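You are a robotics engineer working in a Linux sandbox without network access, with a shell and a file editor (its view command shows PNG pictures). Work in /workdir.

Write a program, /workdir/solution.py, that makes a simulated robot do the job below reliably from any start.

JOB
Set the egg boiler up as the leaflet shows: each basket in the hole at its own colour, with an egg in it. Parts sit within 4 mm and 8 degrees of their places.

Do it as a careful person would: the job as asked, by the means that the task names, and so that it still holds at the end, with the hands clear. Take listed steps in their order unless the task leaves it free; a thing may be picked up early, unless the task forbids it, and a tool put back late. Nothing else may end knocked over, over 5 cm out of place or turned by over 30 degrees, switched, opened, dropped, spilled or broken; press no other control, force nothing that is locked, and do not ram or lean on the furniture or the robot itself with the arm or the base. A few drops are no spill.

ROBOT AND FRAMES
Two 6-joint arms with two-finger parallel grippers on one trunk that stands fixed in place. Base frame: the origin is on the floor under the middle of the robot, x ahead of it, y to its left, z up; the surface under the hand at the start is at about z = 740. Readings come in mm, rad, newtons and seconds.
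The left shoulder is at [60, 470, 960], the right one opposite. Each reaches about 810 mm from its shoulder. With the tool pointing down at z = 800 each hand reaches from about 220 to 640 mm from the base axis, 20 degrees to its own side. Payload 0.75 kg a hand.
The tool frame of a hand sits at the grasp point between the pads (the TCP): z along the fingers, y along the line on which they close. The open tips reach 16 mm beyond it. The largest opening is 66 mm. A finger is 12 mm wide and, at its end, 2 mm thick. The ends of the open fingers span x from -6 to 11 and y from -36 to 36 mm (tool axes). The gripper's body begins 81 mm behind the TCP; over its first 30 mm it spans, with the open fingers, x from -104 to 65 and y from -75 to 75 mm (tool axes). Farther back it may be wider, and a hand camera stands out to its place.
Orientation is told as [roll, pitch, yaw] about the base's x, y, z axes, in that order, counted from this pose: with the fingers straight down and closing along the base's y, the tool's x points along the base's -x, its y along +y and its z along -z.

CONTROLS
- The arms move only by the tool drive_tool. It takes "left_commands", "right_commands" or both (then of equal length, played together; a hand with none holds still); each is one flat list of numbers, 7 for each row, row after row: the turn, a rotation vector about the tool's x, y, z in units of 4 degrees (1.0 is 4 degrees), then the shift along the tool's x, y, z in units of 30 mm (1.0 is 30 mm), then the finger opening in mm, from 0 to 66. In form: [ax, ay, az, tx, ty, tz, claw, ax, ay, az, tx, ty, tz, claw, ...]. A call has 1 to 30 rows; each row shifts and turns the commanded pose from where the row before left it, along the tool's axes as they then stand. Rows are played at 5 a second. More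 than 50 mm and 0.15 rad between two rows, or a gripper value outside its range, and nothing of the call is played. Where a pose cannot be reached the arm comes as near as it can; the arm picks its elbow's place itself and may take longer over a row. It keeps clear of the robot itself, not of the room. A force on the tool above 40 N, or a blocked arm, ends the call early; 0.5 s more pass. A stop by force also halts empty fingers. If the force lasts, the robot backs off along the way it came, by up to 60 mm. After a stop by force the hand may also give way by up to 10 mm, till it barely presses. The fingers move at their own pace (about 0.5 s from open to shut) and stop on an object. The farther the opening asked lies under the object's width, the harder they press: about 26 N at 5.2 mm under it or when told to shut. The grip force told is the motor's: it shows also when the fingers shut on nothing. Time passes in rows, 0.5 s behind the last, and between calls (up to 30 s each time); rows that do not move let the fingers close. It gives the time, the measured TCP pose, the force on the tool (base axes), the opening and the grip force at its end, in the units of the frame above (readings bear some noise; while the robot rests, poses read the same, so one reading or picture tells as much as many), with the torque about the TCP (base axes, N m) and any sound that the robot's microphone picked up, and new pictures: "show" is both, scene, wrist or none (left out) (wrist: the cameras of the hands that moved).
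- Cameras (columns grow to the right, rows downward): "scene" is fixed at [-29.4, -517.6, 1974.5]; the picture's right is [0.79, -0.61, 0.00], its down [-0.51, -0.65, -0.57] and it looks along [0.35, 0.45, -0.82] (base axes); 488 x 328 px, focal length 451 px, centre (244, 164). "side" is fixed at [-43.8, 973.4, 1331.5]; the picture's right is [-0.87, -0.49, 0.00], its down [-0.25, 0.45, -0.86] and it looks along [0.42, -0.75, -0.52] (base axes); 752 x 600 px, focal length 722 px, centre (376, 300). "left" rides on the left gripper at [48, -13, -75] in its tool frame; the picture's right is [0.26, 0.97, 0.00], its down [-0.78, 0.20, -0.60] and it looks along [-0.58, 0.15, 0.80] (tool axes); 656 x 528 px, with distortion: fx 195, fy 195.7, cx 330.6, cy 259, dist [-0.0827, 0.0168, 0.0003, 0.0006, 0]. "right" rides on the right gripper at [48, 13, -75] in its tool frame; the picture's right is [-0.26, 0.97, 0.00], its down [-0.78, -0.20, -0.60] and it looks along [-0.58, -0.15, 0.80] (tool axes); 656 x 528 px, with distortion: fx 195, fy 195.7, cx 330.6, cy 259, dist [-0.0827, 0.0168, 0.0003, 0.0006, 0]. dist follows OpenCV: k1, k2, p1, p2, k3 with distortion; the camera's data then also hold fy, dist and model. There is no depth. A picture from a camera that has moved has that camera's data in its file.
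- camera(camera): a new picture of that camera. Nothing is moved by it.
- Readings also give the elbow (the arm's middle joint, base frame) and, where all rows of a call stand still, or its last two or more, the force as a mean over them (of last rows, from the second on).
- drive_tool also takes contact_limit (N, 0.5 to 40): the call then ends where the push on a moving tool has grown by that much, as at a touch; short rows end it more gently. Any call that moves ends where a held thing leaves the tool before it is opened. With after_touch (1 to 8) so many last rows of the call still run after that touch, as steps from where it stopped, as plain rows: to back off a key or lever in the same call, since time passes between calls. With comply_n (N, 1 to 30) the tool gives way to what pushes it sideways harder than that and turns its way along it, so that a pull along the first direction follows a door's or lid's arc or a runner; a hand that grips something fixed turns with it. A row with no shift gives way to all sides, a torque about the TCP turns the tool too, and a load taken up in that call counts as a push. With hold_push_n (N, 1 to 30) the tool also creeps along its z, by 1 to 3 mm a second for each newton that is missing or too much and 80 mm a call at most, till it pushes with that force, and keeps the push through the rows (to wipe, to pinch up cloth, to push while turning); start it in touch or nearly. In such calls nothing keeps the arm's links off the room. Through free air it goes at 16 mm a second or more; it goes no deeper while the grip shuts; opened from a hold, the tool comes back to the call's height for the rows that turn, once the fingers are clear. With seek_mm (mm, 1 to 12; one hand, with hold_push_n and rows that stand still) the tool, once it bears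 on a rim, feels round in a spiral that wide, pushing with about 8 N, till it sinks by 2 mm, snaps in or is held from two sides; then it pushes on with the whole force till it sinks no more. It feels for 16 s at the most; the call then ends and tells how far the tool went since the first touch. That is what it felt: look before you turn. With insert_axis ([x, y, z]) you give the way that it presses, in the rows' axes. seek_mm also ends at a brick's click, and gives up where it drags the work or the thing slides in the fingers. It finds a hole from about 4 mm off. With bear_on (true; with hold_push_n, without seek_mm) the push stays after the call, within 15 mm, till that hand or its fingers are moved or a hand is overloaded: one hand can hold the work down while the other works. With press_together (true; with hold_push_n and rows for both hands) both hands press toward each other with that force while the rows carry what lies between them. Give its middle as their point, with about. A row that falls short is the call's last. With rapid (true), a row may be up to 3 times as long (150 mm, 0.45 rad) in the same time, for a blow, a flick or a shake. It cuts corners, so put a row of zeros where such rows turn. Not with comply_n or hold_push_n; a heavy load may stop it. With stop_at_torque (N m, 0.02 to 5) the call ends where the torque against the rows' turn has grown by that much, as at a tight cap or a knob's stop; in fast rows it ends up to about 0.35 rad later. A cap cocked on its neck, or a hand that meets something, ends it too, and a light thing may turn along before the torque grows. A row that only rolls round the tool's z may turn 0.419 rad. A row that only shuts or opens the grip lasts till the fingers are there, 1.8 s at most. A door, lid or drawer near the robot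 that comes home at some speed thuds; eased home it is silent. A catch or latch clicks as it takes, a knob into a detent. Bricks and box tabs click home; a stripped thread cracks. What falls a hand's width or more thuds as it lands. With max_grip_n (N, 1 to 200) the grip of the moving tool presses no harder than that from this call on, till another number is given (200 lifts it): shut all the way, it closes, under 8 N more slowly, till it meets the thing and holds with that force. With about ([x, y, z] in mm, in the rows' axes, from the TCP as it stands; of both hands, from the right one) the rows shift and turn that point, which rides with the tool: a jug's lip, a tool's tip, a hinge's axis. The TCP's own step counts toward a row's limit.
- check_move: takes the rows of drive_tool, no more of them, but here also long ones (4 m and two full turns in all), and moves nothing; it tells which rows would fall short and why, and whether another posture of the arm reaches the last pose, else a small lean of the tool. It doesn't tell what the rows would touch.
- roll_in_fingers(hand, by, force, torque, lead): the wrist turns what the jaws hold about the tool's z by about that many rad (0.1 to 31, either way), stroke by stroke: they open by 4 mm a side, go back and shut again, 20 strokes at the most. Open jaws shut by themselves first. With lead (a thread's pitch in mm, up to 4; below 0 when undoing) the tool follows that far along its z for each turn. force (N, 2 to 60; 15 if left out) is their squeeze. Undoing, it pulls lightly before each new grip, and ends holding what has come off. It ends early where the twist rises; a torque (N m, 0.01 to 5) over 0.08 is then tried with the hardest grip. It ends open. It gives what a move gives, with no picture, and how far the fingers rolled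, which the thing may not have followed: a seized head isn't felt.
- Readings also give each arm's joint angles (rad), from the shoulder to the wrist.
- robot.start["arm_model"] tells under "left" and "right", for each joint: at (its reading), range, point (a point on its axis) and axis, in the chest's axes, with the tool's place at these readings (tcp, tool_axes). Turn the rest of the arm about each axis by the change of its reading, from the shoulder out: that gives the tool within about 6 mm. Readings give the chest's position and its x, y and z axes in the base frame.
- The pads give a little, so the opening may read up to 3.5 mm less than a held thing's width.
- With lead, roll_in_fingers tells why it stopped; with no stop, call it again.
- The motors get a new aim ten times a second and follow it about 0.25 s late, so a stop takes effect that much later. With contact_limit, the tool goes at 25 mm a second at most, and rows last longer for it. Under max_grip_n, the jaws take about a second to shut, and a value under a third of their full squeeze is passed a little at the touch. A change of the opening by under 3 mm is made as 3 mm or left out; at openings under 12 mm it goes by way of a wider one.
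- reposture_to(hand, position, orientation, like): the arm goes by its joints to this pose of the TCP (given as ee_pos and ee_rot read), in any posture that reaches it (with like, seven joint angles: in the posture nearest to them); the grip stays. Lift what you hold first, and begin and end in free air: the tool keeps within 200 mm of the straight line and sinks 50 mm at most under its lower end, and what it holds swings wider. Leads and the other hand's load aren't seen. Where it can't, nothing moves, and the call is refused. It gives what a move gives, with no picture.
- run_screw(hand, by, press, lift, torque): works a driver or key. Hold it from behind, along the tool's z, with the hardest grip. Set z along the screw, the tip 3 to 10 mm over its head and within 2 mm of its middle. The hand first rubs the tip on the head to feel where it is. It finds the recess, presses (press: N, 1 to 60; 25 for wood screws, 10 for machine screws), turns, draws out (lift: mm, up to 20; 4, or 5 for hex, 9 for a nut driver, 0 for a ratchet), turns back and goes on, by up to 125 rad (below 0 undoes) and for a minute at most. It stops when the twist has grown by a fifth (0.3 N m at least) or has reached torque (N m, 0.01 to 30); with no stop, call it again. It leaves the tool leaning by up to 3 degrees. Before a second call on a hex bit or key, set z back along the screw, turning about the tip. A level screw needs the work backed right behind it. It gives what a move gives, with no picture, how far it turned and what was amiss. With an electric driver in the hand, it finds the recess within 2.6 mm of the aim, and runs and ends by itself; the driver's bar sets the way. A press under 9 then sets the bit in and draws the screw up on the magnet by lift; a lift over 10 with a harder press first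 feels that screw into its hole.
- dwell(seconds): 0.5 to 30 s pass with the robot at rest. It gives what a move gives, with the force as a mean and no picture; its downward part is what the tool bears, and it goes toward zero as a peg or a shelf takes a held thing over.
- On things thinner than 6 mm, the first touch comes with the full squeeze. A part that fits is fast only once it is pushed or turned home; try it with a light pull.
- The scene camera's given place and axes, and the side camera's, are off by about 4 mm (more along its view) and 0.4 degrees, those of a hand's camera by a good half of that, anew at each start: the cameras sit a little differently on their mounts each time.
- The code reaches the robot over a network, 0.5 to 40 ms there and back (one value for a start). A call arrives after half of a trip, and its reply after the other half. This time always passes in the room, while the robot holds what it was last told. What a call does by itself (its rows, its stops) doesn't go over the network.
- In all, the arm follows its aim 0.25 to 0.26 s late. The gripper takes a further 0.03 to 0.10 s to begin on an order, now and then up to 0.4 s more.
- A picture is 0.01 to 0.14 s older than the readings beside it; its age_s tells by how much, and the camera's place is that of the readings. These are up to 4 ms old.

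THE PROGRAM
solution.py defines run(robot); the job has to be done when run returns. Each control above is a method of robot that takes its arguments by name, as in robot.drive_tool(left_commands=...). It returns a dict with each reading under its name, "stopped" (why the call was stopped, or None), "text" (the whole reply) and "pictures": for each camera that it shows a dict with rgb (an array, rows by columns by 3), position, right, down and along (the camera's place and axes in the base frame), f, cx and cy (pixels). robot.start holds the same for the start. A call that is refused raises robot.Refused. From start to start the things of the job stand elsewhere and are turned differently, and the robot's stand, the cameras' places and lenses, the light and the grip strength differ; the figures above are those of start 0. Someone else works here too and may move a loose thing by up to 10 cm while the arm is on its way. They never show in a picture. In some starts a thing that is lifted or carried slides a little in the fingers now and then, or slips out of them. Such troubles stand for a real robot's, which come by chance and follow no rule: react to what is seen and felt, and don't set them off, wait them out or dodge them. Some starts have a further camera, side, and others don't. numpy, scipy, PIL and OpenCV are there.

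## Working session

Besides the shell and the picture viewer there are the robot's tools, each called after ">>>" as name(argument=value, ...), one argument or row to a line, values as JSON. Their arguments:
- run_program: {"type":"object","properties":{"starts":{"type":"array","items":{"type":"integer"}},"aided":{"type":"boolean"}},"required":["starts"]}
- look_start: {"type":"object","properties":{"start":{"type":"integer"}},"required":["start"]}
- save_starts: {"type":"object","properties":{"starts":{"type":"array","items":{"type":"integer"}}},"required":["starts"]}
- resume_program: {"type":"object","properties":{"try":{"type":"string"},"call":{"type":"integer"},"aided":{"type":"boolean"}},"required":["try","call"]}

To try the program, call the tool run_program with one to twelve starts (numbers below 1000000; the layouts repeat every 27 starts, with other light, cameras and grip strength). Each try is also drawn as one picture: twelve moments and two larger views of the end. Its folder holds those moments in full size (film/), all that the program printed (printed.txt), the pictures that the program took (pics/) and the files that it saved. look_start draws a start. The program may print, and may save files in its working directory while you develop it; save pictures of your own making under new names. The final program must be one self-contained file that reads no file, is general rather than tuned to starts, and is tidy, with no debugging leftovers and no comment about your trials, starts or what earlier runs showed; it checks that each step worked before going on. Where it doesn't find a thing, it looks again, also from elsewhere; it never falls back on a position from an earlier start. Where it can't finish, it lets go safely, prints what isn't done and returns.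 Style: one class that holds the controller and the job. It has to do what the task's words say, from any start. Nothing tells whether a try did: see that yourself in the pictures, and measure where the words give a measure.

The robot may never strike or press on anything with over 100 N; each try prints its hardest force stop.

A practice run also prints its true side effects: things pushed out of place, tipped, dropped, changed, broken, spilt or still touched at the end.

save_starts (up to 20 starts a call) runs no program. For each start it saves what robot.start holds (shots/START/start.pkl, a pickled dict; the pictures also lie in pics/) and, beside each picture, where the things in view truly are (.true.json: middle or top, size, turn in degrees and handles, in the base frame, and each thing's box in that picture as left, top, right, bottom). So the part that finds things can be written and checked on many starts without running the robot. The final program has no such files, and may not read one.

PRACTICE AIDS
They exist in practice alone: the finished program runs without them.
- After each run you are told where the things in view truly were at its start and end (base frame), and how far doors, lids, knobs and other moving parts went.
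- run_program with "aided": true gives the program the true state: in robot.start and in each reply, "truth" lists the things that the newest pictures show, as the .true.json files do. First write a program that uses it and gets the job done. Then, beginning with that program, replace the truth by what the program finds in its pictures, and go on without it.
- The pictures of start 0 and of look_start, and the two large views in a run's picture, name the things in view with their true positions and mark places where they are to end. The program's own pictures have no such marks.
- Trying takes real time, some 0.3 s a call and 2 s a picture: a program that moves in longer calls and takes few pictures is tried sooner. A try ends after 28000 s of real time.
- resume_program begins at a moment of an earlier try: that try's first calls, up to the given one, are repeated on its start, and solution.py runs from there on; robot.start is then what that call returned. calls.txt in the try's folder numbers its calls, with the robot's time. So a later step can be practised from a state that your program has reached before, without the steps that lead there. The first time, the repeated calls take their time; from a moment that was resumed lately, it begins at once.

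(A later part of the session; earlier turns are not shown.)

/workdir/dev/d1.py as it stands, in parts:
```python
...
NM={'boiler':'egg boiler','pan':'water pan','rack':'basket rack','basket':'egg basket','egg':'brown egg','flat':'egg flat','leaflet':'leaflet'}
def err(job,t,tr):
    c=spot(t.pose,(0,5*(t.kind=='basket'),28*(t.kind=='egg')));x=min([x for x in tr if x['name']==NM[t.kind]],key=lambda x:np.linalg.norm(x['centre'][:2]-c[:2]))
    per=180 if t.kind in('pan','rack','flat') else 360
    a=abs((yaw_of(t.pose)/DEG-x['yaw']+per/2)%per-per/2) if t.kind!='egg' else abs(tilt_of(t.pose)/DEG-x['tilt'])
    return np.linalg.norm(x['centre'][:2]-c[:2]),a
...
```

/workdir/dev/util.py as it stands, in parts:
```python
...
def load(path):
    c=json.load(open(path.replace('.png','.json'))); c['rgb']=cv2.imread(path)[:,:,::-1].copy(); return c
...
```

```bash
cd /workdir && cat src/60_motion.py src/70_plan.py src/80_job.py; cat dev/debug.py dev/truth.py dev/h.py dev/d1.py dev/fake.py
```

```text
    # -------------------------------------------------------------- moving

    def sag(self, hand, q):
        """How far gravity pulls each joint beyond its command."""
        T, axes, points = arm_chain(hand, q)
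        load = self.arms[hand].load
        masses = [(0.8, 0.3 * points[1] + 0.7 * points[2], 2), (0.73, 0.38 * points[2] + 0.62 * points[3], 3),
                  (0.8, spot(T, (-8, 0, -110)), 6)]
        torque = np.zeros(6)
        for mass, centre, n in masses:
            torque[:n] += (np.cross(centre - points[:n], -9.81e-3 * mass * UP) * axes[:n]).sum(1)
        return SAG * torque

    def anchor(self, hand):
        """Makes the arm's commanded pose known by commanding a pose outright."""
        arm = self.arms[hand]
        arm.goal, arm.trim = self.joints(hand), np.zeros(6)
        arm.aim = arm.goal - self.sag(hand, arm.goal)
        T = forward(hand, arm.aim)
        self.reading = self.robot.reposture_to(
            hand=hand, position=T[:3, 3].tolist(), like=np.insert(arm.aim * JOINT_SIGN[hand], 2, 0).tolist(),
            orientation=Rotation.from_matrix(T[:3, :3] @ DOWN).as_euler("xyz").tolist())

    def play(self, hand, aims, **options):
        """Commands these postures, one a row."""
        arm, rows = self.arms[hand], []
        for aim in aims:
            step = difference(inverse(forward(hand, arm.aim)) @ forward(hand, aim), np.eye(4))
            count = int(max(np.linalg.norm(step[:3]) / 48, np.linalg.norm(step[3:]) / 0.145)) + 1
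            poses = forward(hand, np.linspace(arm.aim, aim, count + 1))
            for move in inverse(poses[:-1]) @ poses[1:]:
                step = difference(move, np.eye(4))
                rows.append([*step[3:] / (4 * DEG), *step[:3] / 30, arm.opening])
            arm.aim = aim
        for first in range(0, len(rows), 30):
            commands = {hand + "_commands": np.ravel(rows[first:first + 30]).tolist()}
            self.reading = self.robot.drive_tool(**commands, **options)
            if self.reading["stopped"] or "out of reach" in self.reading["text"]:
                print("STOP", self.reading["text"])
                raise Setback("stopped")

    def follow(self, hand, postures, **options):
        """Leads the arm through postures, making up for its sag and its friction."""
        arm, aims = self.arms[hand], []
        for q in postures:
            arm.drag = np.clip(arm.drag + (q - arm.goal) / 0.006, -1, 1)
            arm.trim = arm.trim * np.exp(-np.abs(q - arm.goal).max() / 0.5)
            arm.goal = q
            aims.append(q - self.sag(hand, q) + FRICTION * arm.drag + arm.trim)
        self.play(hand, aims, **options)

    def glide(self, hand, tools, stride=12):
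        """Leads the tool through poses that lie close together."""
        postures = [self.arms[hand].goal]
        for T in tools:
            postures.append(self.near_posture(hand, T, postures[-1]))
        self.follow(hand, paced(hand, postures, stride))

    def travel(self, hand, goal):
        """Takes an arm to a posture through free air, the other arm being parked first."""
        for other in HANDS:
            if other != hand:
                self.park(other)
        self.follow(hand, self.passage(hand, goal))

    def park(self, hand):
        if not np.allclose(self.arms[hand].goal, PARKED):
            self.follow(hand, self.passage(hand, PARKED))

    def settle(self, hand, target, across=0.8, height=1.2, tries=6):
        """Trims the command until the tool is at the target. Tells how far off it is."""
        arm = self.arms[hand]
        for _ in range(tries):
            off = difference(target, self.tool(hand))
            self.note("settle", off[:3], off[3:] / DEG)
            if np.hypot(*off[:2]) < across and abs(off[2]) < height:
                break
            arm.trim = arm.trim + 0.7 * (arm.goal - self.joints(hand))
            self.glide(hand, [target])
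        return difference(target, self.tool(hand))

    def grip(self, hand, opening, rows=2, **options):
        arm = self.arms[hand]
        arm.opening = float(opening)
        self.play(hand, [arm.aim] * rows, **options)

    # -------------------------------------------------------------- planning

    def obstacles(self, but=None):
        loose = [thing for thing in self.known() if thing is not but and not thing.holder]
        return [(PLATFORM, np.eye(4))] + [(body, thing.pose) for thing in loose for body in thing.shape.bulk]

    def bodies(self, hand):
        """The hand and what it holds."""
        load = self.arms[hand].load
        if load:
            return gripper(hand, self.width(hand)) + [(body, load.pose) for body in load.shape.bulk]
        return gripper(hand, self.arms[hand].opening)

    @staticmethod
    def station(base, poses, gap=7.0):
        """A place for a part: the poses that it may have there, in the frame of the thing base if there is one."""
        return Record(base=base, poses=poses, gap=gap, onward=np.inf)

    @staticmethod
    def poses_at(station):
        return station.base.pose @ station.poses if station.base else station.poses

    def costs(self, hand, thing, station, grasps):
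        """How awkward each grasp is (columns) for each pose at a station (rows)."""
        tools = self.poses_at(station)[:, None] @ np.array([grasp.pose for grasp in grasps])
        lean = np.pi - tilt_of(tools)
        margin = joint_margin(self.posture(hand, tools))
        cost = np.where((margin > 0) & (lean < 63 * DEG),
                        lean ** 2 + np.exp(-np.abs(margin) / 0.12) + np.maximum(tools[..., 2, 0] - 0.2, 0), np.inf)
        widths = np.array([grasp.width for grasp in grasps])
        for width in set(widths):
            for rise in (0, 20, 45):
                chosen = np.isfinite(cost) & (widths == width)
                gap = clearance(gripper(hand, width + 2 * station.gap), shifted(tools[chosen], rise * UP),
                                self.obstacles(thing), 12)
                cost[chosen] += np.where(gap > -3.5, np.exp(-gap / 3) * (2 if rise else 4), np.inf)
        return cost + [grasp.cost for grasp in grasps]

    def free_spots(self, thing, count=6):
        """Well spread places on the table where a part can be set down to be gripped anew."""
        grid = np.stack(np.meshgrid(np.arange(290, 600, 10), np.arange(-300, 560, 10), TABLE + 10), -1).reshape(-1, 3)
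        room = np.min([distance_to(body, apply(inverse(T), grid)) for body, T in self.obstacles(thing)], 0)
        room -= max(np.linalg.norm(body.corners[:, :2], axis=1).max() for body in thing.shape.bulk)
        stretch = np.max([np.linalg.norm((grid - SHOULDER[hand])[:, :2], axis=1) for hand in HANDS], 0)
        merit = np.where(room > 10, np.minimum(room, 60) - 0.2 * np.maximum(stretch, 590), -np.inf)
        spots = []
        while len(spots) < count and np.isfinite(merit.max()):
            spots.append(grid[merit.argmax()])
            merit[np.linalg.norm(grid - spots[-1], axis=1) < 120] = -np.inf
        return [self.station(None, standing(x, y) @ SPINS[::2], 5.0) for x, y, _ in spots]

    def route(self, thing, goal):
        """The cheapest way to the goal, by free spots if need be: first hand, first grasp, and the stations."""
        grasps = GRASPS[thing.kind]
        source = self.station(thing, SPINS if thing.kind == "egg" else SPINS[:1])
        picks = np.array([self.costs(hand, thing, source, grasps) for hand in HANDS])

        def survey(stations):
            return [[self.costs(hand, thing, station, grasps).min(0) for hand in HANDS] for station in stations]

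        stations, table = [goal], np.array(survey([goal]))
        if not (picks.min(1) + table[0]).min() < picks.min() + table.min() + REGRIP_COST:
            spots = self.free_spots(thing)
            stations, table = stations + spots, np.array([*table, *survey(spots)])
        legs = (table[:, None] + table).min((2, 3)) + REGRIP_COST
        onward = np.where(np.arange(len(stations)) == 0, 0, np.inf)
        for _ in range(3):
            onward = np.minimum(onward, (legs + onward).min(1))
        for station, cost in zip(stations, onward):
            station.onward = cost
        total = picks + (table + onward[:, None, None]).min(0)[:, None]
        h, i, j = np.unravel_index(total.argmin(), total.shape)
        return Record(cost=total.min(), hand=HANDS[h], grasp=source.poses[i] @ grasps[j].pose, width=grasps[j].width,
                      gap=source.gap, stations=stations)

    def destination(self, hand, stations):
        """The best station, and pose there, for the part as it sits in the hand."""
        thing = self.arms[hand].load
        grasp = Record(pose=inverse(thing.pose), width=self.width(hand), cost=0)
        options = [(cost + station.onward, station, T) for station in stations
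                   for cost, T in zip(self.costs(hand, thing, station, [grasp])[:, 0], station.poses)]
        return min(options, key=lambda option: option[0])

    def corridor(self, hand, T):
        """Offsets from the tool pose T that lead up into free air with the most room."""
        bodies, obstacles = self.bodies(hand), self.obstacles()
        sideways = np.vstack([np.zeros(3), ring(1.5, 0, n=8), ring(3, 0, n=8)])
        offsets = [np.zeros(3)]
        while offsets[-1][2] < 140:
            options = offsets[-1] + 12 * UP + sideways
            gaps = clearance(bodies, shifted(T, options), obstacles, 14)
            best = (np.minimum(gaps, 6) - 0.25 * np.linalg.norm(sideways, axis=1)).argmax()
            offsets.append(options[best])
            if gaps[best] >= 14 and offsets[-1][2] > 40:
                break
        return np.array(offsets)

    def passage(self, hand, goal):
        """Postures that take the arm to the goal posture clear of everything."""
        start = self.arms[hand].goal
        bodies, obstacles = self.bodies(hand), self.obstacles()
        ends = self.tool(hand, np.array([start, goal]))
        inward = unit((SHOULDER[hand] - ends[:, :3, 3]) * [1, 1, 0])
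        at_ends = clearance(bodies, ends, obstacles, 25) - 1
        best = None
        for rise, pull in sorted(((rise, pull) for rise in range(0, 260, 20) for pull in (0, 70, 140)), key=sum):
            lifts = np.maximum(ends[:, 2, 3].min() + rise - ends[:, 2, 3], 0)
            vias = [self.near_posture(hand, shifted(T, lift * UP + pull * way), q)
                    for T, lift, way, q in zip(ends, lifts, inward, (start, goal))]
            path = paced(hand, [start, *vias, goal], 32)
            tools = self.tool(hand, path)
            away = np.linalg.norm(tools[:, None, :2, 3] - ends[:, :2, 3], axis=2)
            spare = (clearance(bodies, tools, obstacles, 25) - np.minimum((at_ends + 0.2 * away).min(1), 25)).min()
            if best is None or spare > best[0]:
                best = spare, path
            if spare >= 0:
                break
        return best[1]

    # -------------------------------------------------------------- handling

    def pick(self, thing, route):
        hand, arm = route.hand, self.arms[route.hand]
        arm.opening = min(66.0, route.width + 2 * route.gap)

        def target():
            return thing.pose @ route.grasp

        way = self.corridor(hand, target())
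        self.note("way", way)
        self.travel(hand, self.near_posture(hand, shifted(target(), way[-1]), self.posture(hand, target())))
        self.look(hand)
        self.glide(hand, shifted(target(), way[:1:-1]))
        self.settle(hand, shifted(target(), way[2]), 2, 3)
        self.look(hand)
        self.glide(hand, shifted(target(), way[1::-1]), 8)
        self.settle(hand, target())
        self.look(hand)
        self.grip(hand, 0, max_grip_n=SQUEEZE[thing.kind])
        self.note("width", self.width(hand), self.reading[hand + "_grasp_force"])
        self.attach(hand, thing, route)
        self.look(hand)
        here = self.tool(hand, arm.goal)
        self.glide(hand, shifted(here, self.corridor(hand, here)))
        self.loosen_grip(thing)
        self.look(hand)
        self.note("in hand", difference(thing.pose, inverse(route.grasp)) / [1, 1, 1, DEG, DEG, DEG])

    def attach(self, hand, thing, route):
        self.believe(thing, inverse(self.tool(hand)) @ thing.pose, np.zeros(6))
        thing.holder, thing.seat, self.arms[hand].load = hand, None, thing
        self.loosen_grip(thing)

    def loosen_grip(self, thing, share=1.0):
        """Allows for a part's sliding and swivelling between the pads."""
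        lever = thing.pose[:3, 3] - (PAD_X, 0, 10)
        G = np.block([[np.eye(3), np.cross(np.eye(3), lever).T], [np.zeros((3, 3)), np.eye(3)]])
        G = G * share * np.array([1.5, 1, 1.5, 2 * DEG, 3 * DEG, 2 * DEG])
        self.covariance[thing.slot, thing.slot] += G @ G.T

    def place(self, hand, stations):
        arm = self.arms[hand]
        thing = arm.load
        cost, station, seat = self.destination(hand, stations)
        self.note("place", cost, station.base and station.base.name, seat[:3, 3])

        def target():
            return (station.base.pose @ seat if station.base else seat) @ inverse(thing.pose)

        way = self.corridor(hand, target())
        self.note("way", way)
        self.travel(hand, self.near_posture(hand, shifted(target(), way[-1]), self.posture(hand, target())))
        self.loosen_grip(thing)
        self.look(hand)
        self.glide(hand, [shifted(target(), way[-1])])
        self.settle(hand, shifted(target(), way[-1]), 1.5, 4)
        self.loosen_grip(thing, 0.5)
        self.look(hand)
        self.glide(hand, shifted(target(), way[:1:-1]), 8)
        self.loosen_grip(thing, 0.5)
        self.look(hand)
        self.settle(hand, shifted(target(), way[2]), 1, 3)
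        self.glide(hand, shifted(target(), way[1::-1]), 5)
        self.settle(hand, target(), 1.5, 1, 3)
        self.loosen_grip(thing, 0.5)
        self.look(hand)
        T = self.where(thing)
        self.note("release", difference(T, target() @ thing.pose) / [1, 1, 1, DEG, DEG, DEG], self.reading[hand + "_ft_force"])
        self.grip(hand, max(self.width(hand) + 2 * station.gap + 1, 12.5))
        thing.holder, thing.seat, arm.load = None, station.base, None
        self.believe(thing, T, doubt(2, 3, 3, 2))
        here = self.tool(hand, arm.goal)
        self.glide(hand, shifted(here, self.corridor(hand, here)), 8)
        self.look(hand)
        self.note("placed", difference(thing.pose, station.base.pose @ seat if station.base else seat) / [1, 1, 1, DEG, DEG, DEG])
        return station

    # -------------------------------------------------------------- the job

    def seat_for(self, thing, base):
        if thing.kind == "egg":
            return self.station(base, shifted(SPINS, (BASKET_FLOOR + 2) * UP), 2.5)
        if thing.kind == "basket":
            i, j = np.array(SEATS[thing.name]) * np.sign(base.pose[:3, 0] @ self.things["boiler"].pose[:3, 0])
            return self.station(base, standing(HOLE_X * i, HOLE_Y * j, [0 if j > 0 else np.pi], 0), 5.0)
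        return self.station(base, standing(0, 0, [0, np.pi], BOILER_FLOOR if thing.kind == "pan" else PAN_FLOOR), 5.0)

    def fit(self, thing, base):
        for _ in range(4):
            goal = self.seat_for(thing, base)
            route = self.route(thing, goal)
            self.note("route", thing.name, route.hand, route.cost, route.width)
            if not np.isfinite(route.cost):
                return
            self.pick(thing, route)
            if self.place(route.hand, route.stations) is goal:
                return

    def run(self):
        T = self.things
        self.init_truth()
        for hand in HANDS:
            self.anchor(hand)
        for hand in HANDS:
            self.park(hand)
        for name in self.cameras:
            self.look(name)
        self.fit(T["pan"], T["boiler"])
        self.fit(T["rack"], T["pan"])
        for colour in SEATS:
            self.fit(T[colour], T["rack"])
        eggs = sorted(self.known("egg"), key=lambda egg: np.linalg.norm(egg.pose[:3, 3] - SHOULDER["left"]))
        for egg, colour in zip(eggs, SEATS):
            self.fit(egg, T[colour])
        for hand in HANDS:
            self.park(hand)

    def note(self, *a):
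        np.set_printoptions(precision=1, suppress=True, linewidth=220)
        print("[%d %.0f]" % (len(getattr(self.robot, "log", [])), self.reading["clock"]), *[("%.2f" % x if isinstance(x, float) else str(x).replace("\n", "")) for x in a])

    def note_view(self, view):
        self.note("look", view.name, " ".join("%s:%d/%.2f" % (t.name.replace(" ", "")[:4], t.shown, t.match) for t in self.known() if t.shown > 3))
        if hasattr(self.robot, "log") and hasattr(view, "edges"):
            self.robot.log[-1]["edges"] = (view.edges.pixels.astype(np.float32), view.found.astype(np.float16))
            self.robot.log[-1]["belief"] = {t.name: self.where(t) for t in self.known()}
            self.robot.log[-1]["eye"] = self.eye(view.name)
            self.robot.log[-1]["tools"] = {h: self.tool(h) for h in HANDS}

    def init_truth(self):
        rng = np.random.default_rng(1)
        for n, T in true_poses(self.robot.start["truth"]).items():
            self.believe(self.things[n], T, doubt(3, .3, .3, 3))
        for c in ["scene", "side", "left", "right"]:
            if c in self.cameras:
                self.track(self.develop(c, self.robot.start["pictures"][c]))


class Recorder:
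    def __init__(self, robot):
        self.inner, self.start, self.Refused, self.log = robot, robot.start, robot.Refused, []
        self.first = self.pack(robot.start)

    def pack(self, r):
        d = dict(r)
        d["pictures"] = {c: {k: (cv2.imencode(".png", v)[1] if k == "rgb" else v) for k, v in p.items()} for c, p in r.get("pictures", {}).items()}
        return d

    def __getattr__(self, name):
        def call(**kw):
            entry = dict(call=name, args=kw, goal={h: a.goal for h, a in self.job.arms.items()}, aim={h: a.aim for h, a in self.job.arms.items()})
            self.log.append(entry)
            try:
                r = getattr(self.inner, name)(**kw)
            except self.Refused as e:
                entry["refused"] = str(e)
                raise
            entry["reply"] = self.pack(r)
            for k in r:
                if "sound" in k or "heard" in k: print("SOUND", k, r[k])
            return r
        return call


def run(robot):
    import pickle, traceback
    rec = Recorder(robot)
    rec.job = EggBoilerJob(rec)
    try:
        rec.job.run()
    except Exception:
        print(traceback.format_exc())
    pickle.dump((rec.first, rec.log), open("log.pkl", "wb"))


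def true_poses(tr):
    out={};nb=0;ne=0
    for t in tr:
        k={'egg boiler':'boiler','water pan':'pan','basket rack':'rack','egg basket':'basket','brown egg':'egg','egg flat':'flat','leaflet':'leaflet'}.get(t['name'])
        if not k or t['centre'][1]<-560 or t['centre'][1]>800: continue
        T=standing(*t['centre'][:2],t['yaw']*DEG,t['foot_top_z'][0])
        if k=='basket': k=list(SEATS)[nb];nb+=1;T=T@pose(p=[0,-5,0])
        if k=='egg': ne+=1;k='egg %d'%ne
        out[k]=T
    return out
import sys,glob,time,pickle,os,json
sys.path.insert(0,'/workdir/dev')
_src=''.join(open(f).read() for f in sorted(glob.glob('/workdir/src/*.py'))+['/workdir/dev/debug.py'])
open('/tmp/all.py','w').write(_src)
exec(compile(_src,'/tmp/all.py','exec'))
from util import loadlog,pic,tile,save,camT,plane
np.set_printoptions(precision=2,suppress=True,linewidth=200)
exec(open('/workdir/dev/truth.py').read())
def decode(d):
    d=dict(d);d['pictures']={c:pic(d,c) for c in d['pictures']};return d
def draw(view,sc=2):
    im=cv2.resize(np.clip(view.rgb,0,255).astype(np.uint8),None,fx=sc,fy=sc,interpolation=cv2.INTER_CUBIC)
    if hasattr(view,'edges'):
        for u,q in zip(view.edges.pixels,view.found): cv2.circle(im,tuple(int(x) for x in (u+.5)*sc),1 if sc>1 else 0,(0,255,255) if q>.5 else (255,0,255),-1)
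    return im
def load(run): return pickle.load(open('/workdir/runs/%s/log.pkl'%run,'rb'))
def jq(r,h): return np.delete(r[h+'_joint angles'],2)*JOINT_SIGN[h]
def aims_of(e,h):
    rows=np.reshape(e['args'][h+'_commands'],(-1,7));T=forward(h,e['aim'][h]);out=[T]
    for r in rows[::-1]:
        T=T@inverse(pose(Rotation.from_rotvec(r[:3]*4*DEG).as_matrix(),r[3:6]*30));out.append(T)
    return backward(h,np.array(out[::-1]))
from h import *
def truth_of(k):
    trs=[json.load(open(f))['things'] for f in glob.glob('/workdir/shots/%d/pics/*.true.json'%k)];seen={}
    for t in trs:
        for x in t: seen[(x['name'],*x['centre'])]=x
    return list(seen.values())
NM={'boiler':'egg boiler','pan':'water pan','rack':'basket rack','basket':'egg basket','egg':'brown egg','flat':'egg flat','leaflet':'leaflet'}
def err(job,t,tr):
    c=spot(t.pose,(0,5*(t.kind=='basket'),28*(t.kind=='egg')));x=min([x for x in tr if x['name']==NM[t.kind]],key=lambda x:np.linalg.norm(x['centre'][:2]-c[:2]))
    per=180 if t.kind in('pan','rack','flat') else 360
    a=abs((yaw_of(t.pose)/DEG-x['yaw']+per/2)%per-per/2) if t.kind!='egg' else abs(tilt_of(t.pose)/DEG-x['tilt'])
    return np.linalg.norm(x['centre'][:2]-c[:2]),a
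class Job(EggBoilerJob):
    def note(s,*a):
        if V or a[0] in ('poor',): super().note(*a)
if __name__=='__main__':
  V=len(sys.argv)>2
  for k in eval(sys.argv[1]):
    job=Job(Record(start=pickle.load(open('/workdir/shots/%d/start.pkl'%k,'rb'))));tr=truth_of(k);out=[];ims=[]
    for c in ('scene','side','left','right'):
        t0=time.time();v=job.absorb(c,job.robot.start['pictures'][c],list(job.things.values()))
        bad=['%s(%d,%d)'%(t.name,*e) for t in job.known() if (e:=err(job,t,tr))[0]>(25 if c=='scene' else 16) or e[1]>10]
        out.append('%s %.0fs n%d %s'%(c,time.time()-t0,len(job.known()),' '.join(bad)));ims.append(cv2.resize(draw(v,2),(840,640)))
    print(k,' | '.join(out),'MISSING',[t.name for t in job.things.values() if t.lost],flush=True)
    if V: save('d1',tile(ims,2))
from h import *
class Fake:
    Refused=KeyError
    def __init__(s,k):
        s.start=pickle.load(open('/workdir/shots/%d/start.pkl'%k,'rb'))
        trs=[json.load(open(f))['things'] for f in glob.glob('/workdir/shots/%d/pics/*.true.json'%k)]
        s.start['truth']=max(trs,key=lambda t:len(true_poses(t)))
        if 'leaflet' not in true_poses(s.start['truth']): s.start['truth']+=[x for t in trs for x in t if x['name']=='leaflet']
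        s.r=dict(s.start);s.pics=0
    def upd(s,n):
        s.r=dict(s.r);s.r['clock']+=n*.2+.5
        for h,a in s.job.arms.items():
            s.r[h+'_joint angles']=np.insert(a.goal*JOINT_SIGN[h],2,0)
            s.r[h+'_gripper_width']=a.opening if a.opening else s.w
        return s.r
    def reposture_to(s,**k): return s.upd(3)
    def drive_tool(s,**k): return s.upd(len(k.get('left_commands',k.get('right_commands')))/7)
class Job(EggBoilerJob):
    def look(s,n): s.robot.pics+=1
    def track(s,v): pass
    def pick(s,t,r): s.robot.w=r.width;super().pick(t,r)
    def note(s,*a):
        if a[0] in SHOW: super().note(*a)
SHOW=sys.argv[2].split(',')
for k in map(int,sys.argv[1].split(',')):
    f=Fake(k);f.job=Job(f);t0=time.time();f.job.run();print(k,'clock',f.r['clock'],'pics',f.pics,'cpu',time.time()-t0,len(f.job.known()))
```

View /workdir/start0/pics/000_side.png

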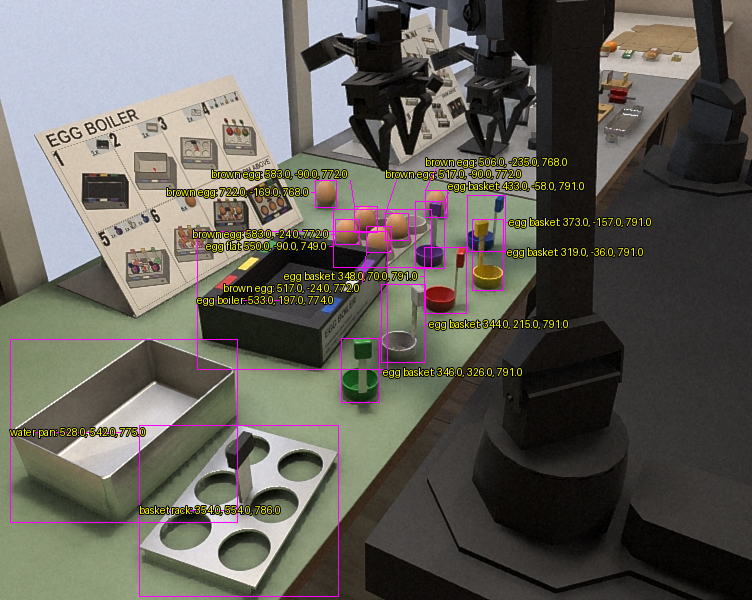

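```bash
cd /workdir && sed -i 's/def fit(self, thing, base)/def install(self, thing, base)/; s/self\.fit(/self.install(/' src/80_job.py && export OMP_NUM_THREADS=1 OPENBLAS_NUM_THREADS=1 && cd dev && (timeout 550 python3 d1.py 'range(0,12,2)' > /tmp/a.txt 2>&1 & timeout 550 python3 d1.py 'range(1,12,2)' > /tmp/b.txt 2>&1; wait); cat /tmp/a.txt /tmp/b.txt
```

```text
Traceback (most recent call last):
  File "/workdir/dev/d1.py", line 22, in <module>
    bad=['%s(%d,%d)'%(t.name,*e) for t in job.known() if (e:=err(job,t,tr))[0]>(25 if c=='scene' else 16) or e[1]>10]
                                                             ~~~^^^^^^^^^^
  File "/workdir/dev/d1.py", line 9, in err
    c=spot(t.pose,(0,5*(t.kind=='basket'),28*(t.kind=='egg')));x=min([x for x in tr if x['name']==NM[t.kind]],key=lambda x:np.linalg.norm(x['centre'][:2]-c[:2]))
                                                                 ~~~^^^^^^^^^^^^^^^^^^^^^^^^^^^^^^^^^^^^^^^^^^^^^^^^^^^^^^^^^^^^^^^^^^^^^^^^^^^^^^^^^^^^^^^^^^^^^
ValueError: min() iterable argument is empty
Traceback (most recent call last):
  File "/workdir/dev/d1.py", line 22, in <module>
    bad=['%s(%d,%d)'%(t.name,*e) for t in job.known() if (e:=err(job,t,tr))[0]>(25 if c=='scene' else 16) or e[1]>10]
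                                                             ~~~^^^^^^^^^^
  File "/workdir/dev/d1.py", line 9, in err
    c=spot(t.pose,(0,5*(t.kind=='basket'),28*(t.kind=='egg')));x=min([x for x in tr if x['name']==NM[t.kind]],key=lambda x:np.linalg.norm(x['centre'][:2]-c[:2]))
                                                                 ~~~^^^^^^^^^^^^^^^^^^^^^^^^^^^^^^^^^^^^^^^^^^^^^^^^^^^^^^^^^^^^^^^^^^^^^^^^^^^^^^^^^^^^^^^^^^^^^
ValueError: min() iterable argument is empty
```

```bash
cd /workdir && python3 -c "
import json,glob
for f in glob.glob('shots/0/pics/*.true.json'):
    d=json.load(open(f));print(f,[t['name'] for t in d['things']])
print(d['things'][0])
"; ls shots/0 shots/0/pics; cat dev/util.py
```

```text
shots/0/pics/000_side.true.json ['egg boiler', 'water pan', 'basket rack', 'egg basket', 'egg basket', 'egg basket', 'egg basket', 'egg basket', 'egg basket', 'brown egg', 'brown egg', 'brown egg', 'brown egg', 'brown egg', 'brown egg', 'egg flat']
shots/0/pics/000_scene.true.json ['egg boiler', 'water pan', 'basket rack', 'egg basket', 'egg basket', 'egg basket', 'egg basket', 'egg basket', 'egg basket', 'brown egg', 'brown egg', 'brown egg', 'brown egg', 'brown egg', 'brown egg', 'egg flat']
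shots/0/pics/000_right.true.json ['egg boiler', 'water pan', 'basket rack', 'egg basket', 'egg basket', 'egg basket', 'egg basket', 'egg basket', 'egg basket', 'brown egg', 'brown egg', 'brown egg', 'brown egg', 'brown egg', 'brown egg', 'egg flat']
shots/0/pics/000_left.true.json ['egg boiler', 'water pan', 'basket rack', 'egg basket', 'egg basket', 'egg basket', 'egg basket', 'egg basket', 'egg basket', 'brown egg', 'brown egg', 'brown egg', 'brown egg', 'brown egg', 'brown egg', 'egg flat']
{'name': 'egg boiler', 'centre': [533.0, 197.0, 774.0], 'size': [250.0, 192.0, 68.0], 'yaw': -82.0, 'tilt': 0, 'foot_top_z': [740.0, 808.0], 'box': [228, 194, 381, 306]}
shots/0:
pics
start.pkl

shots/0/pics:
000_left.json
000_left.png
000_left.true.json
000_right.json
000_right.png
000_right.true.json
000_scene.json
000_scene.png
000_scene.true.json
000_side.json
000_side.png
000_side.true.json
import numpy as np, cv2, json
def load(path):
    c=json.load(open(path.replace('.png','.json'))); c['rgb']=cv2.imread(path)[:,:,::-1].copy(); return c
def camT(c):
    T=np.eye(4); T[:3,:3]=np.array([c['right'],c['down'],c['along']]).T; T[:3,3]=c['position']; return T
def proj(c,P,T=None):
    if T is None: T=camT(c)
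    q=(np.asarray(P,float)-T[:3,3])@T[:3,:3]
    x=q[...,0]/q[...,2]; y=q[...,1]/q[...,2]
    if 'dist' in c:
        k1,k2,p1,p2,k3=c['dist']; r2=x*x+y*y; s=1+k1*r2+k2*r2*r2
        x,y=x*s+2*p1*x*y+p2*(r2+2*x*x),y*s+p1*(r2+2*y*y)+2*p2*x*y
    return np.stack([c['f']*x+c['cx'],c.get('fy',c['f'])*y+c['cy']],-1)
import pickle
def loadlog(path):
    L=pickle.load(open(path+'/log.pkl','rb'))
    return L
def pic(d,c):
    p=dict(d['pictures'][c]); p['rgb']=cv2.imdecode(p['rgb'],1); return p
def tile(ims,n):
    ims=list(ims)
    while len(ims)%n: ims.append(ims[0]*0)
    return np.vstack([np.hstack(ims[i:i+n]) for i in range(0,len(ims),n)])
def save(name,rgb): cv2.imwrite('/workdir/v/'+name+'.png',np.ascontiguousarray(rgb[:,:,::-1]) if rgb.ndim==3 else rgb)
def plane(c,T,u0,u1,v0,v1,f,sc=6,gamma=1,grid=10,Tc=None):
    U,V=np.meshgrid(np.arange(u0,u1,np.sign(u1-u0)/sc),np.arange(v0,v1,np.sign(v1-v0)/sc))
    P=np.stack(np.broadcast_arrays(*f(U,V)),-1)@T[:3,:3].T+T[:3,3]
    uv=(proj(c,P,Tc)-c.get('half',0)).astype(np.float32)
    im=cv2.remap(c['rgb'],uv[...,0],uv[...,1],cv2.INTER_CUBIC)
    im=(255*(im/255.)**gamma).astype(np.uint8)
    if grid:
        o=im.copy()
        for u in np.arange(np.ceil(min(u0,u1)/grid)*grid,max(u0,u1),grid):
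            x=int(abs(u-u0)*sc);cv2.line(o,(x,0),(x,9999),(255,255,0),1);cv2.putText(im,'%d'%u,(x+1,10),0,.35,(255,0,0),1)
        for v in np.arange(np.ceil(min(v0,v1)/grid)*grid,max(v0,v1),grid):
            y=int(abs(v-v0)*sc);cv2.line(o,(0,y),(9999,y),(255,255,0),1);cv2.putText(im,'%d'%v,(1,y-1),0,.35,(255,0,0),1)
        im=cv2.addWeighted(im,.7,o,.3,0)
    return im
```

```bash
cd /workdir && python3 - <<'E'
s=open('dev/d1.py').read()
s=s.replace("def err(job,t,tr):\n","def err(job,t,tr):\n    if not any(x['name']==NM[t.kind] for x in tr): return 0,0\n")
open('dev/d1.py','w').write(s)
E
export OMP_NUM_THREADS=1 OPENBLAS_NUM_THREADS=1 && cd dev && (timeout 550 python3 d1.py 'range(0,12,2)' > /tmp/a.txt 2>&1 & timeout 550 python3 d1.py 'range(1,12,2)' > /tmp/b.txt 2>&1; wait); cat /tmp/a.txt /tmp/b.txt
```

```text
[0 0] poor white 26.00 0.18
0 scene 24s n13 white(176,127) egg 1(12,105) egg 2(10,99) egg 3(11,102) egg 4(11,97) egg 5(13,105) | side 7s n14 egg 1(4,109) egg 2(5,103) egg 3(5,103) egg 4(5,102) egg 5(15,89) | left 4s n16 white(128,86) egg 1(3,110) egg 2(4,103) egg 3(4,103) egg 4(4,102) egg 5(15,89) | right 3s n16 white(65,103) egg 1(3,110) egg 2(3,106) egg 3(4,106) egg 4(4,102) egg 5(0,82) MISSING ['flat']
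2 scene 31s n16 egg 1(26,102) egg 2(25,104) egg 3(26,92) egg 4(22,97) egg 5(23,98) egg 6(24,89) | side 1s n16 egg 1(19,16) egg 2(3,97) egg 3(7,86) egg 4(6,94) egg 5(31,103) egg 6(13,80) | left 1s n17 egg 2(3,97) egg 3(6,86) egg 5(31,102) egg 6(13,80) | right 1s n17 egg 2(3,97) egg 3(5,87) egg 6(8,82) MISSING []
4 scene 24s n15 egg 1(13,105) egg 2(11,102) egg 5(16,105) egg 6(14,100) | side 9s n17 egg 1(10,103) egg 2(9,103) egg 6(11,100) | left 1s n17 egg 1(9,103) egg 2(8,103) egg 6(10,100) | right 1s n17 green(22,8) egg 1(8,103) egg 2(7,105) egg 6(9,101) MISSING []
6 scene 25s n16 yellow(5,106) egg 1(19,96) egg 2(20,98) egg 3(24,101) egg 4(21,96) | side 2s n17 egg 1(7,93) egg 2(8,91) egg 4(27,98) egg 6(23,104) | left 1s n17 egg 1(7,93) egg 2(8,90) egg 4(27,98) egg 6(15,85) | right 1s n17 egg 1(6,93) egg 2(7,91) egg 4(27,98) egg 6(15,85) MISSING []
[0 0] poor leaflet 21.99 0.23
[0 0] poor egg 5 13.63 0.41
8 scene 23s n15 yellow(8,155) egg 1(27,98) egg 2(26,98) egg 3(23,95) egg 4(32,99) egg 5(307,96) | side 4s n15 egg 1(10,93) egg 2(23,96) egg 3(13,92) egg 4(33,98) egg 5(305,95) egg 6(46,95) | left 3s n16 egg 1(7,93) egg 2(20,96) egg 3(9,92) egg 4(30,98) egg 5(391,100) egg 6(13,84) | right 1s n16 egg 1(7,93) egg 2(20,96) egg 3(9,92) egg 4(30,98) egg 5(391,100) egg 6(13,84) MISSING ['flat']
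[0 0] poor egg 5 8.61 0.06
10 scene 20s n11 egg 1(8,98) | side 8s n17 egg 1(4,94) egg 4(26,99) egg 5(26,98) egg 6(30,0) | left 1s n17 egg 1(2,98) egg 4(23,98) egg 5(23,104) egg 6(27,0) | right 1s n16 egg 1(2,96) egg 6(5,95) MISSING ['egg 5']
1 scene 29s n16 yellow(3,14) blue(19,94) egg 4(16,102) egg 5(18,96) egg 6(8,96) | side 3s n16 yellow(6,10) blue(20,94) egg 4(10,98) egg 5(13,91) egg 6(6,91) | left 3s n16 egg 4(9,98) egg 5(12,91) egg 6(15,91) | right 2s n16 egg 4(3,94) egg 5(14,91) egg 6(9,83) MISSING ['flat']
3 scene 29s n17 white(6,31) egg 2(6,96) egg 3(11,96) egg 4(14,93) egg 5(13,98) egg 6(3,32) | side 0s n17 white(4,29) egg 2(4,91) egg 3(5,94) egg 4(3,82) egg 5(5,96) egg 6(5,49) | left 1s n17 white(3,12) egg 2(4,91) egg 3(5,94) egg 4(3,82) egg 5(4,96) egg 6(3,49) | right 1s n17 egg 2(4,92) egg 3(5,94) egg 4(2,75) egg 5(5,96) egg 6(3,49) MISSING []
[0 0] poor egg 6 19.20 0.17
5 scene 25s n15 flat(27,17) egg 1(27,97) egg 2(30,96) egg 3(33,97) egg 4(28,97) egg 5(39,93) egg 6(256,99) | side 3s n15 egg 1(31,41) egg 2(7,70) egg 3(4,83) | left 2s n16 egg 1(30,41) egg 2(6,69) egg 3(5,83) egg 6(138,100) | right 1s n17 egg 1(29,41) egg 2(5,69) egg 3(3,85) egg 6(140,103) MISSING []
[0 0] poor egg 6 8.47 0.17
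7 scene 21s n16 egg 4(32,106) egg 6(40,101) | side 2s n16 yellow(16,1) blue(18,0) egg 1(26,0) egg 2(25,0) egg 3(16,0) egg 4(25,105) egg 5(16,0) egg 6(41,101) | left 3s n16 egg 1(20,0) egg 2(20,0) egg 4(19,105) egg 6(37,101) | right 3s n15 egg 4(10,103) MISSING ['flat', 'egg 6']
[0 0] poor white 40.97 0.37
9 scene 19s n15 white(253,132) egg 4(31,96) egg 5(25,97) | side 4s n16 white(258,142) egg 4(10,79) egg 5(10,86) | left 4s n16 white(263,143) egg 4(10,79) egg 5(10,86) | right 1s n16 white(263,143) egg 5(10,86) MISSING ['rack']
[0 0] poor leaflet 75.65 0.38
11 scene 22s n14  | side 3s n16  | left 2s n16  | right 3s n16  MISSING ['flat']
```

```bash
cd /workdir/dev && export OMP_NUM_THREADS=1 OPENBLAS_NUM_THREADS=1 && python3 d1.py '[0]' v
```

```text
[0 0] found boiler [534.4 193.4 740. ] -82.40 0.07 79.91 0.71
[0 0] found leaflet [831.4 128.2 740. ] -92.34 0.19 80.53 0.71
[0 0] found rack [359.8 553.7 740. ] 98.67 0.02 81.74 0.75
[0 0] found red [359.2  72.2 740. ] 106.20 0.01 15.13 0.77
[0 0] found yellow [321.1 -34.1 740. ] -130.00 0.01 9.48 0.87
[0 0] found green [354.8 322.  740. ] 40.91 0.02 22.06 0.85
[0 0] found white [ 585.6 -155.5  740. ] 63.80 0.05 22.41 0.74
[0 0] found egg 1 [503.9 -99.3 764.5] 31.29 99.48 9.65 0.86
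[0 0] found egg 2 [567.6 -34.8 765.9] 33.21 96.01 9.31 0.85
[0 0] found egg 3 [ 569.3 -100.5  764.6] 35.20 98.65 8.84 0.86
[0 0] found egg 4 [501.9 -31.6 765.3] 25.21 96.55 6.44 0.85
[0 0] found egg 5 [ 713.8 -187.2  766. ] 51.93 98.23 9.57 0.80
[0 0] found egg 6 [ 512.3 -232.   740. ] -6.01 0.02 9.72 0.82
[0 0] look scene boil:78/0.71 leaf:80/0.72 rack:81/0.75 red:15/0.76 yell:9/0.88 gree:22/0.85 whit:23/0.74 egg1:9/0.86 egg2:9/0.86 egg3:8/0.86 egg4:6/0.85 egg5:9/0.82 egg6:9/0.83
[0 0] found pan [526.  543.8 740. ] 91.38 0.35 139.24 0.76
[0 0] poor white 26.00 0.18
[0 0] found purple [432.5 -53.1 740. ] -169.17 0.04 39.03 0.80
[0 0] refit egg 3 0.47 0.62 [ 1.6 -2.3  6.4  1.9 -3.6 -2.1]
[0 0] found egg 5 [ 746.7 -205.5  764.3] 121.32 92.60 13.60 0.78
[0 0] look side boil:218/0.77 leaf:149/0.70 pan:139/0.76 rack:270/0.86 red:43/0.78 yell:35/0.83 gree:54/0.79 purp:39/0.80 egg1:13/0.61 egg2:10/0.52 egg3:13/0.62 egg4:9/0.57 egg5:13/0.79 egg6:12/0.79
[0 0] found blue [ 377.2 -157.3  740. ] 93.60 0.41 61.04 0.83
[0 0] found white [ 514.7 -152.6  740. ] -84.03 0.03 27.75 0.75
[0 0] look left boil:184/0.69 leaf:64/0.72 pan:16/0.76 rack:160/0.80 red:54/0.82 yell:66/0.79 gree:46/0.81 blue:61/0.83 whit:27/0.76 purp:51/0.79 egg1:8/0.76 egg6:23/0.75
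[0 0] found white [502.  -62.4 740. ] 84.48 0.02 24.32 0.58
[0 0] look right boil:151/0.77 leaf:38/0.70 red:60/0.73 yell:64/0.83 gree:3/0.19 blue:46/0.80 whit:24/0.61 purp:48/0.78 egg1:9/0.66 egg2:14/0.65 egg3:14/0.70 egg4:13/0.72 egg5:11/0.68 egg6:10/0.76
0 scene 18s n13 white(176,127) egg 1(12,105) egg 2(10,99) egg 3(11,102) egg 4(11,97) egg 5(13,105) | side 5s n14 egg 1(4,109) egg 2(5,103) egg 3(5,103) egg 4(5,102) egg 5(15,89) | left 3s n16 white(128,86) egg 1(3,110) egg 2(4,103) egg 3(4,103) egg 4(4,102) egg 5(15,89) | right 3s n16 white(65,103) egg 1(3,110) egg 2(3,106) egg 3(4,106) egg 4(4,102) egg 5(0,82) MISSING ['flat']
```

View /workdir/v/d1.png

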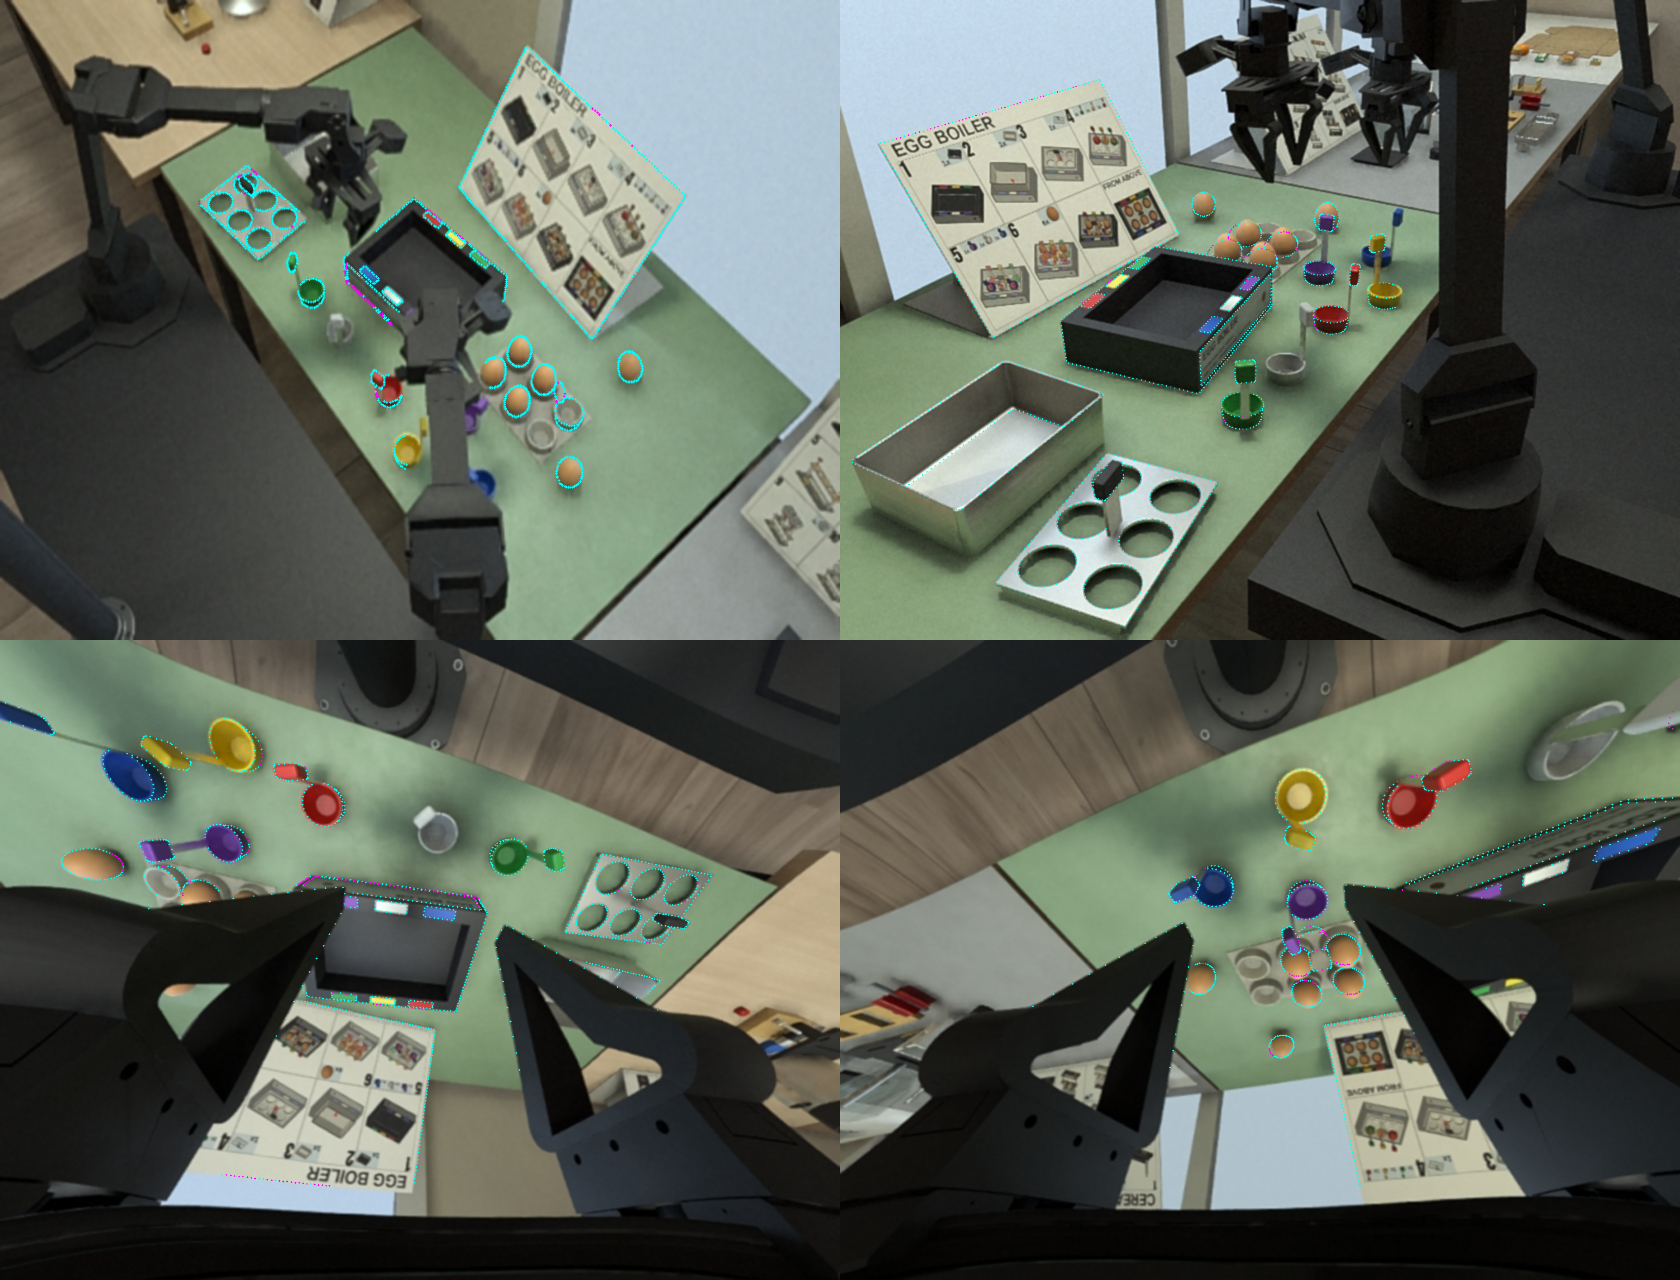

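```bash
cd /workdir && ls runs/006_start0 runs/006_start0/film | head -40; head -c 600 runs/006_start0/calls.txt; python3 - <<'E'
import json,glob
for k in range(27):
    seen={}
    for f in glob.glob('shots/%d/pics/*.true.json'%k):
        for x in json.load(open(f))['things']: seen[(x['name'],*x['centre'])]=x
    t=list(seen.values())
    g=lambda n:[(int(x['centre'][0]),int(x['centre'][1]))+((int(x['yaw']),) if n in('egg boiler','leaflet') else ()) for x in t if x['name']==n and -600<x['centre'][1]<800]
    import numpy as np
    b=np.array(g('egg basket'));e=np.array(g('brown egg'))
    print(k,'B',*g('egg boiler'),'P',*g('water pan'),'R',*g('basket rack'),'F',*g('egg flat'),'L',*g('leaflet'),'bask',b.min(0),b.max(0),'eggs',len(e),e.min(0),e.max(0))
E
```

```text
runs/006_start0:
calls.txt
film
film.png
log.pkl
pics
printed.txt
solution.py

runs/006_start0/film:
00_0s.png
01_33s.png
02_60s.png
03_100s.png
04_141s.png
05_199s.png
06_252s.png
07_368s.png
08_507s.png
09_665s.png
10_742s.png
11_835s.png
1 2.2 s reposture_to
2 3.0 s reposture_to
3 5.9 s drive_tool
4 9.8 s drive_tool
5 9.8 s camera
6 10.2 s camera
7 10.4 s camera
8 10.9 s camera
9 14.6 s drive_tool
10 14.6 s camera
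11 16.3 s drive_tool
12 16.3 s camera
13 18.2 s drive_tool
14 19.0 s drive_tool
15 19.0 s camera
16 20.7 s drive_tool
17 20.7 s camera
18 22.6 s drive_tool
19 22.6 s camera
20 26.9 s drive_tool
21 26.9 s camera
22 27.8 s drive_tool
23 28.5 s drive_tool
24 29.3 s drive_tool
25 30.1 s drive_tool
26 30.8 s drive_tool
27 30.8 s camera
28 33.3 s drive_tool
29 33.3 s camera
30 34.2 s drive_tool
31 34.9 s drive_tool
32 35.60 B (533, 197, -82) P (528, 542) R (354, 554) F (550, -90) L bask [ 319 -157] [433 326] eggs 6 [ 506 -235] [722 -24]
1 B (497, 160, 87) P (514, 473) R (318, 446) F (500, -140) L bask [ 277 -277] [366 243] eggs 6 [ 437 -297] [632 -74]
2 B (495, 113, -80) P (554, 456) R (322, 395) F (470, -159) L bask [ 285 -313] [331 228] eggs 6 [ 436 -304] [667 -90]
3 B (532, 233, -100) P (675, 534) R (416, 531) F (553, -56) L bask [ 327 -221] [399 285] eggs 6 [ 468 -234] [630  68]
4 B (524, 39, 4) P (689, 402) R (383, 307) F (550, -240) L bask [ 312 -285] [426 126] eggs 6 [ 517 -401] [ 712 -149]
5 B (448, 185, -90) P (501, 455) R (302, 519) F (500, -90) L bask [ 279 -227] [343 362] eggs 6 [ 438 -243] [651  35]
6 B (539, 179, -171) P (551, 437) R (364, 453) F (550, -140) L bask [ 310 -219] [406 271] eggs 6 [ 496 -303] [650  17]
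7 B (539, 152, -96) P (567, 452) R (371, 413) F (539, -135) L bask [ 302 -315] [380 236] eggs 6 [ 471 -267] [656 -27]
8 B (534, 241, -72) P (582, 555) R (375, 526) F L bask [ 308 -195] [461 358] eggs 6 [ 385 -225] [601  38]
9 B (533, 59, -76) P (635, 421) R (391, 449) F (546, -244) L bask [ 311 -335] [416 156] eggs 6 [ 513 -413] [ 700 -176]
10 B (477, 181, -96) P (557, 532) R (322, 502) F (489, -83) L bask [ 270 -252] [347 310] eggs 6 [ 451 -265] [624 -15]
11 B (488, 200, -95) P (571, 546) R (330, 515) F (500, -90) L bask [ 279 -261] [374 282] eggs 6 [ 456 -232] [697  27]
12 B (548, 162, -103) P (641, 494) R (347, 445) F (550, -140) L bask [ 330 -231] [394 283] eggs 6 [ 462 -287] [654 -36]
13 B (535, 208, 173) P (533, 497) R (359, 555) F L bask [ 327 -118] [413 376] eggs 6 [ 434 -173] [670  24]
14 B (478, 307, -90) P (579, 658) R (336, 576) F (500, 10) L bask [ 294 -146] [377 386] eggs 6 [ 467 -173] [637  83]
15 B (543, 157, -87) P (725, 475) R (404, 488) F (550, -140) L bask [ 326 -299] [386 314] eggs 6 [ 472 -282] [690   0]
16 B (512, 271, -2) P (596, 540) R (394, 543) F (543, -32) L bask [ 319 -208] [418 360] eggs 6 [488 -99] [680 116]
17 B (536, 342, -84) P (588, 617) R (382, 682) F (542, 65) L bask [ 322 -173] [408 483] eggs 6 [ 396 -115] [701 157]
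18 B (543, 300, -95) P (644, 637) R (373, 647) F (546, -24) L bask [ 326 -177] [398 449] eggs 6 [ 430 -127] [664 119]
19 B (480, 135, -98) P (579, 496) R (347, 455) F (472, -139) L bask [ 295 -275] [340 239] eggs 6 [ 440 -293] [668 -68]
20 B (481, 216, -94) P (613, 529) R (336, 523) F (499, -79) L bask [ 286 -223] [374 355] eggs 6 [ 442 -251] [679 -12]
21 B (475, 67, -93) P (561, 480) R (325, 391) F (487, -193) L bask [ 277 -386] [406 164] eggs 6 [ 454 -401] [ 602 -127]
22 B (505, 294, -79) P (641, 605) R (425, 601) F (540, 24) L bask [ 305 -143] [405 339] eggs 6 [ 482 -228] [658  87]
23 B (517, 197, -88) P (580, 531) R (380, 494) F (551, -89) L bask [ 324 -292] [427 337] eggs 6 [ 312 -240] [684   5]
24 B (530, 259, -92) P (628, 632) R (415, 520) F L bask [ 330 -242] [431 342] eggs 6 [ 517 -244] [648  26]
25 B (553, 221, -89) P (548, 563) R (379, 571) F (559, -34) L bask [ 326 -159] [430 401] eggs 6 [ 517 -260] [721  36]
26 B (479, 152, -82) P (566, 509) R (348, 470) F (509, -121) L bask [ 279 -274] [374 301] eggs 6 [ 427 -283] [692 -54]
```

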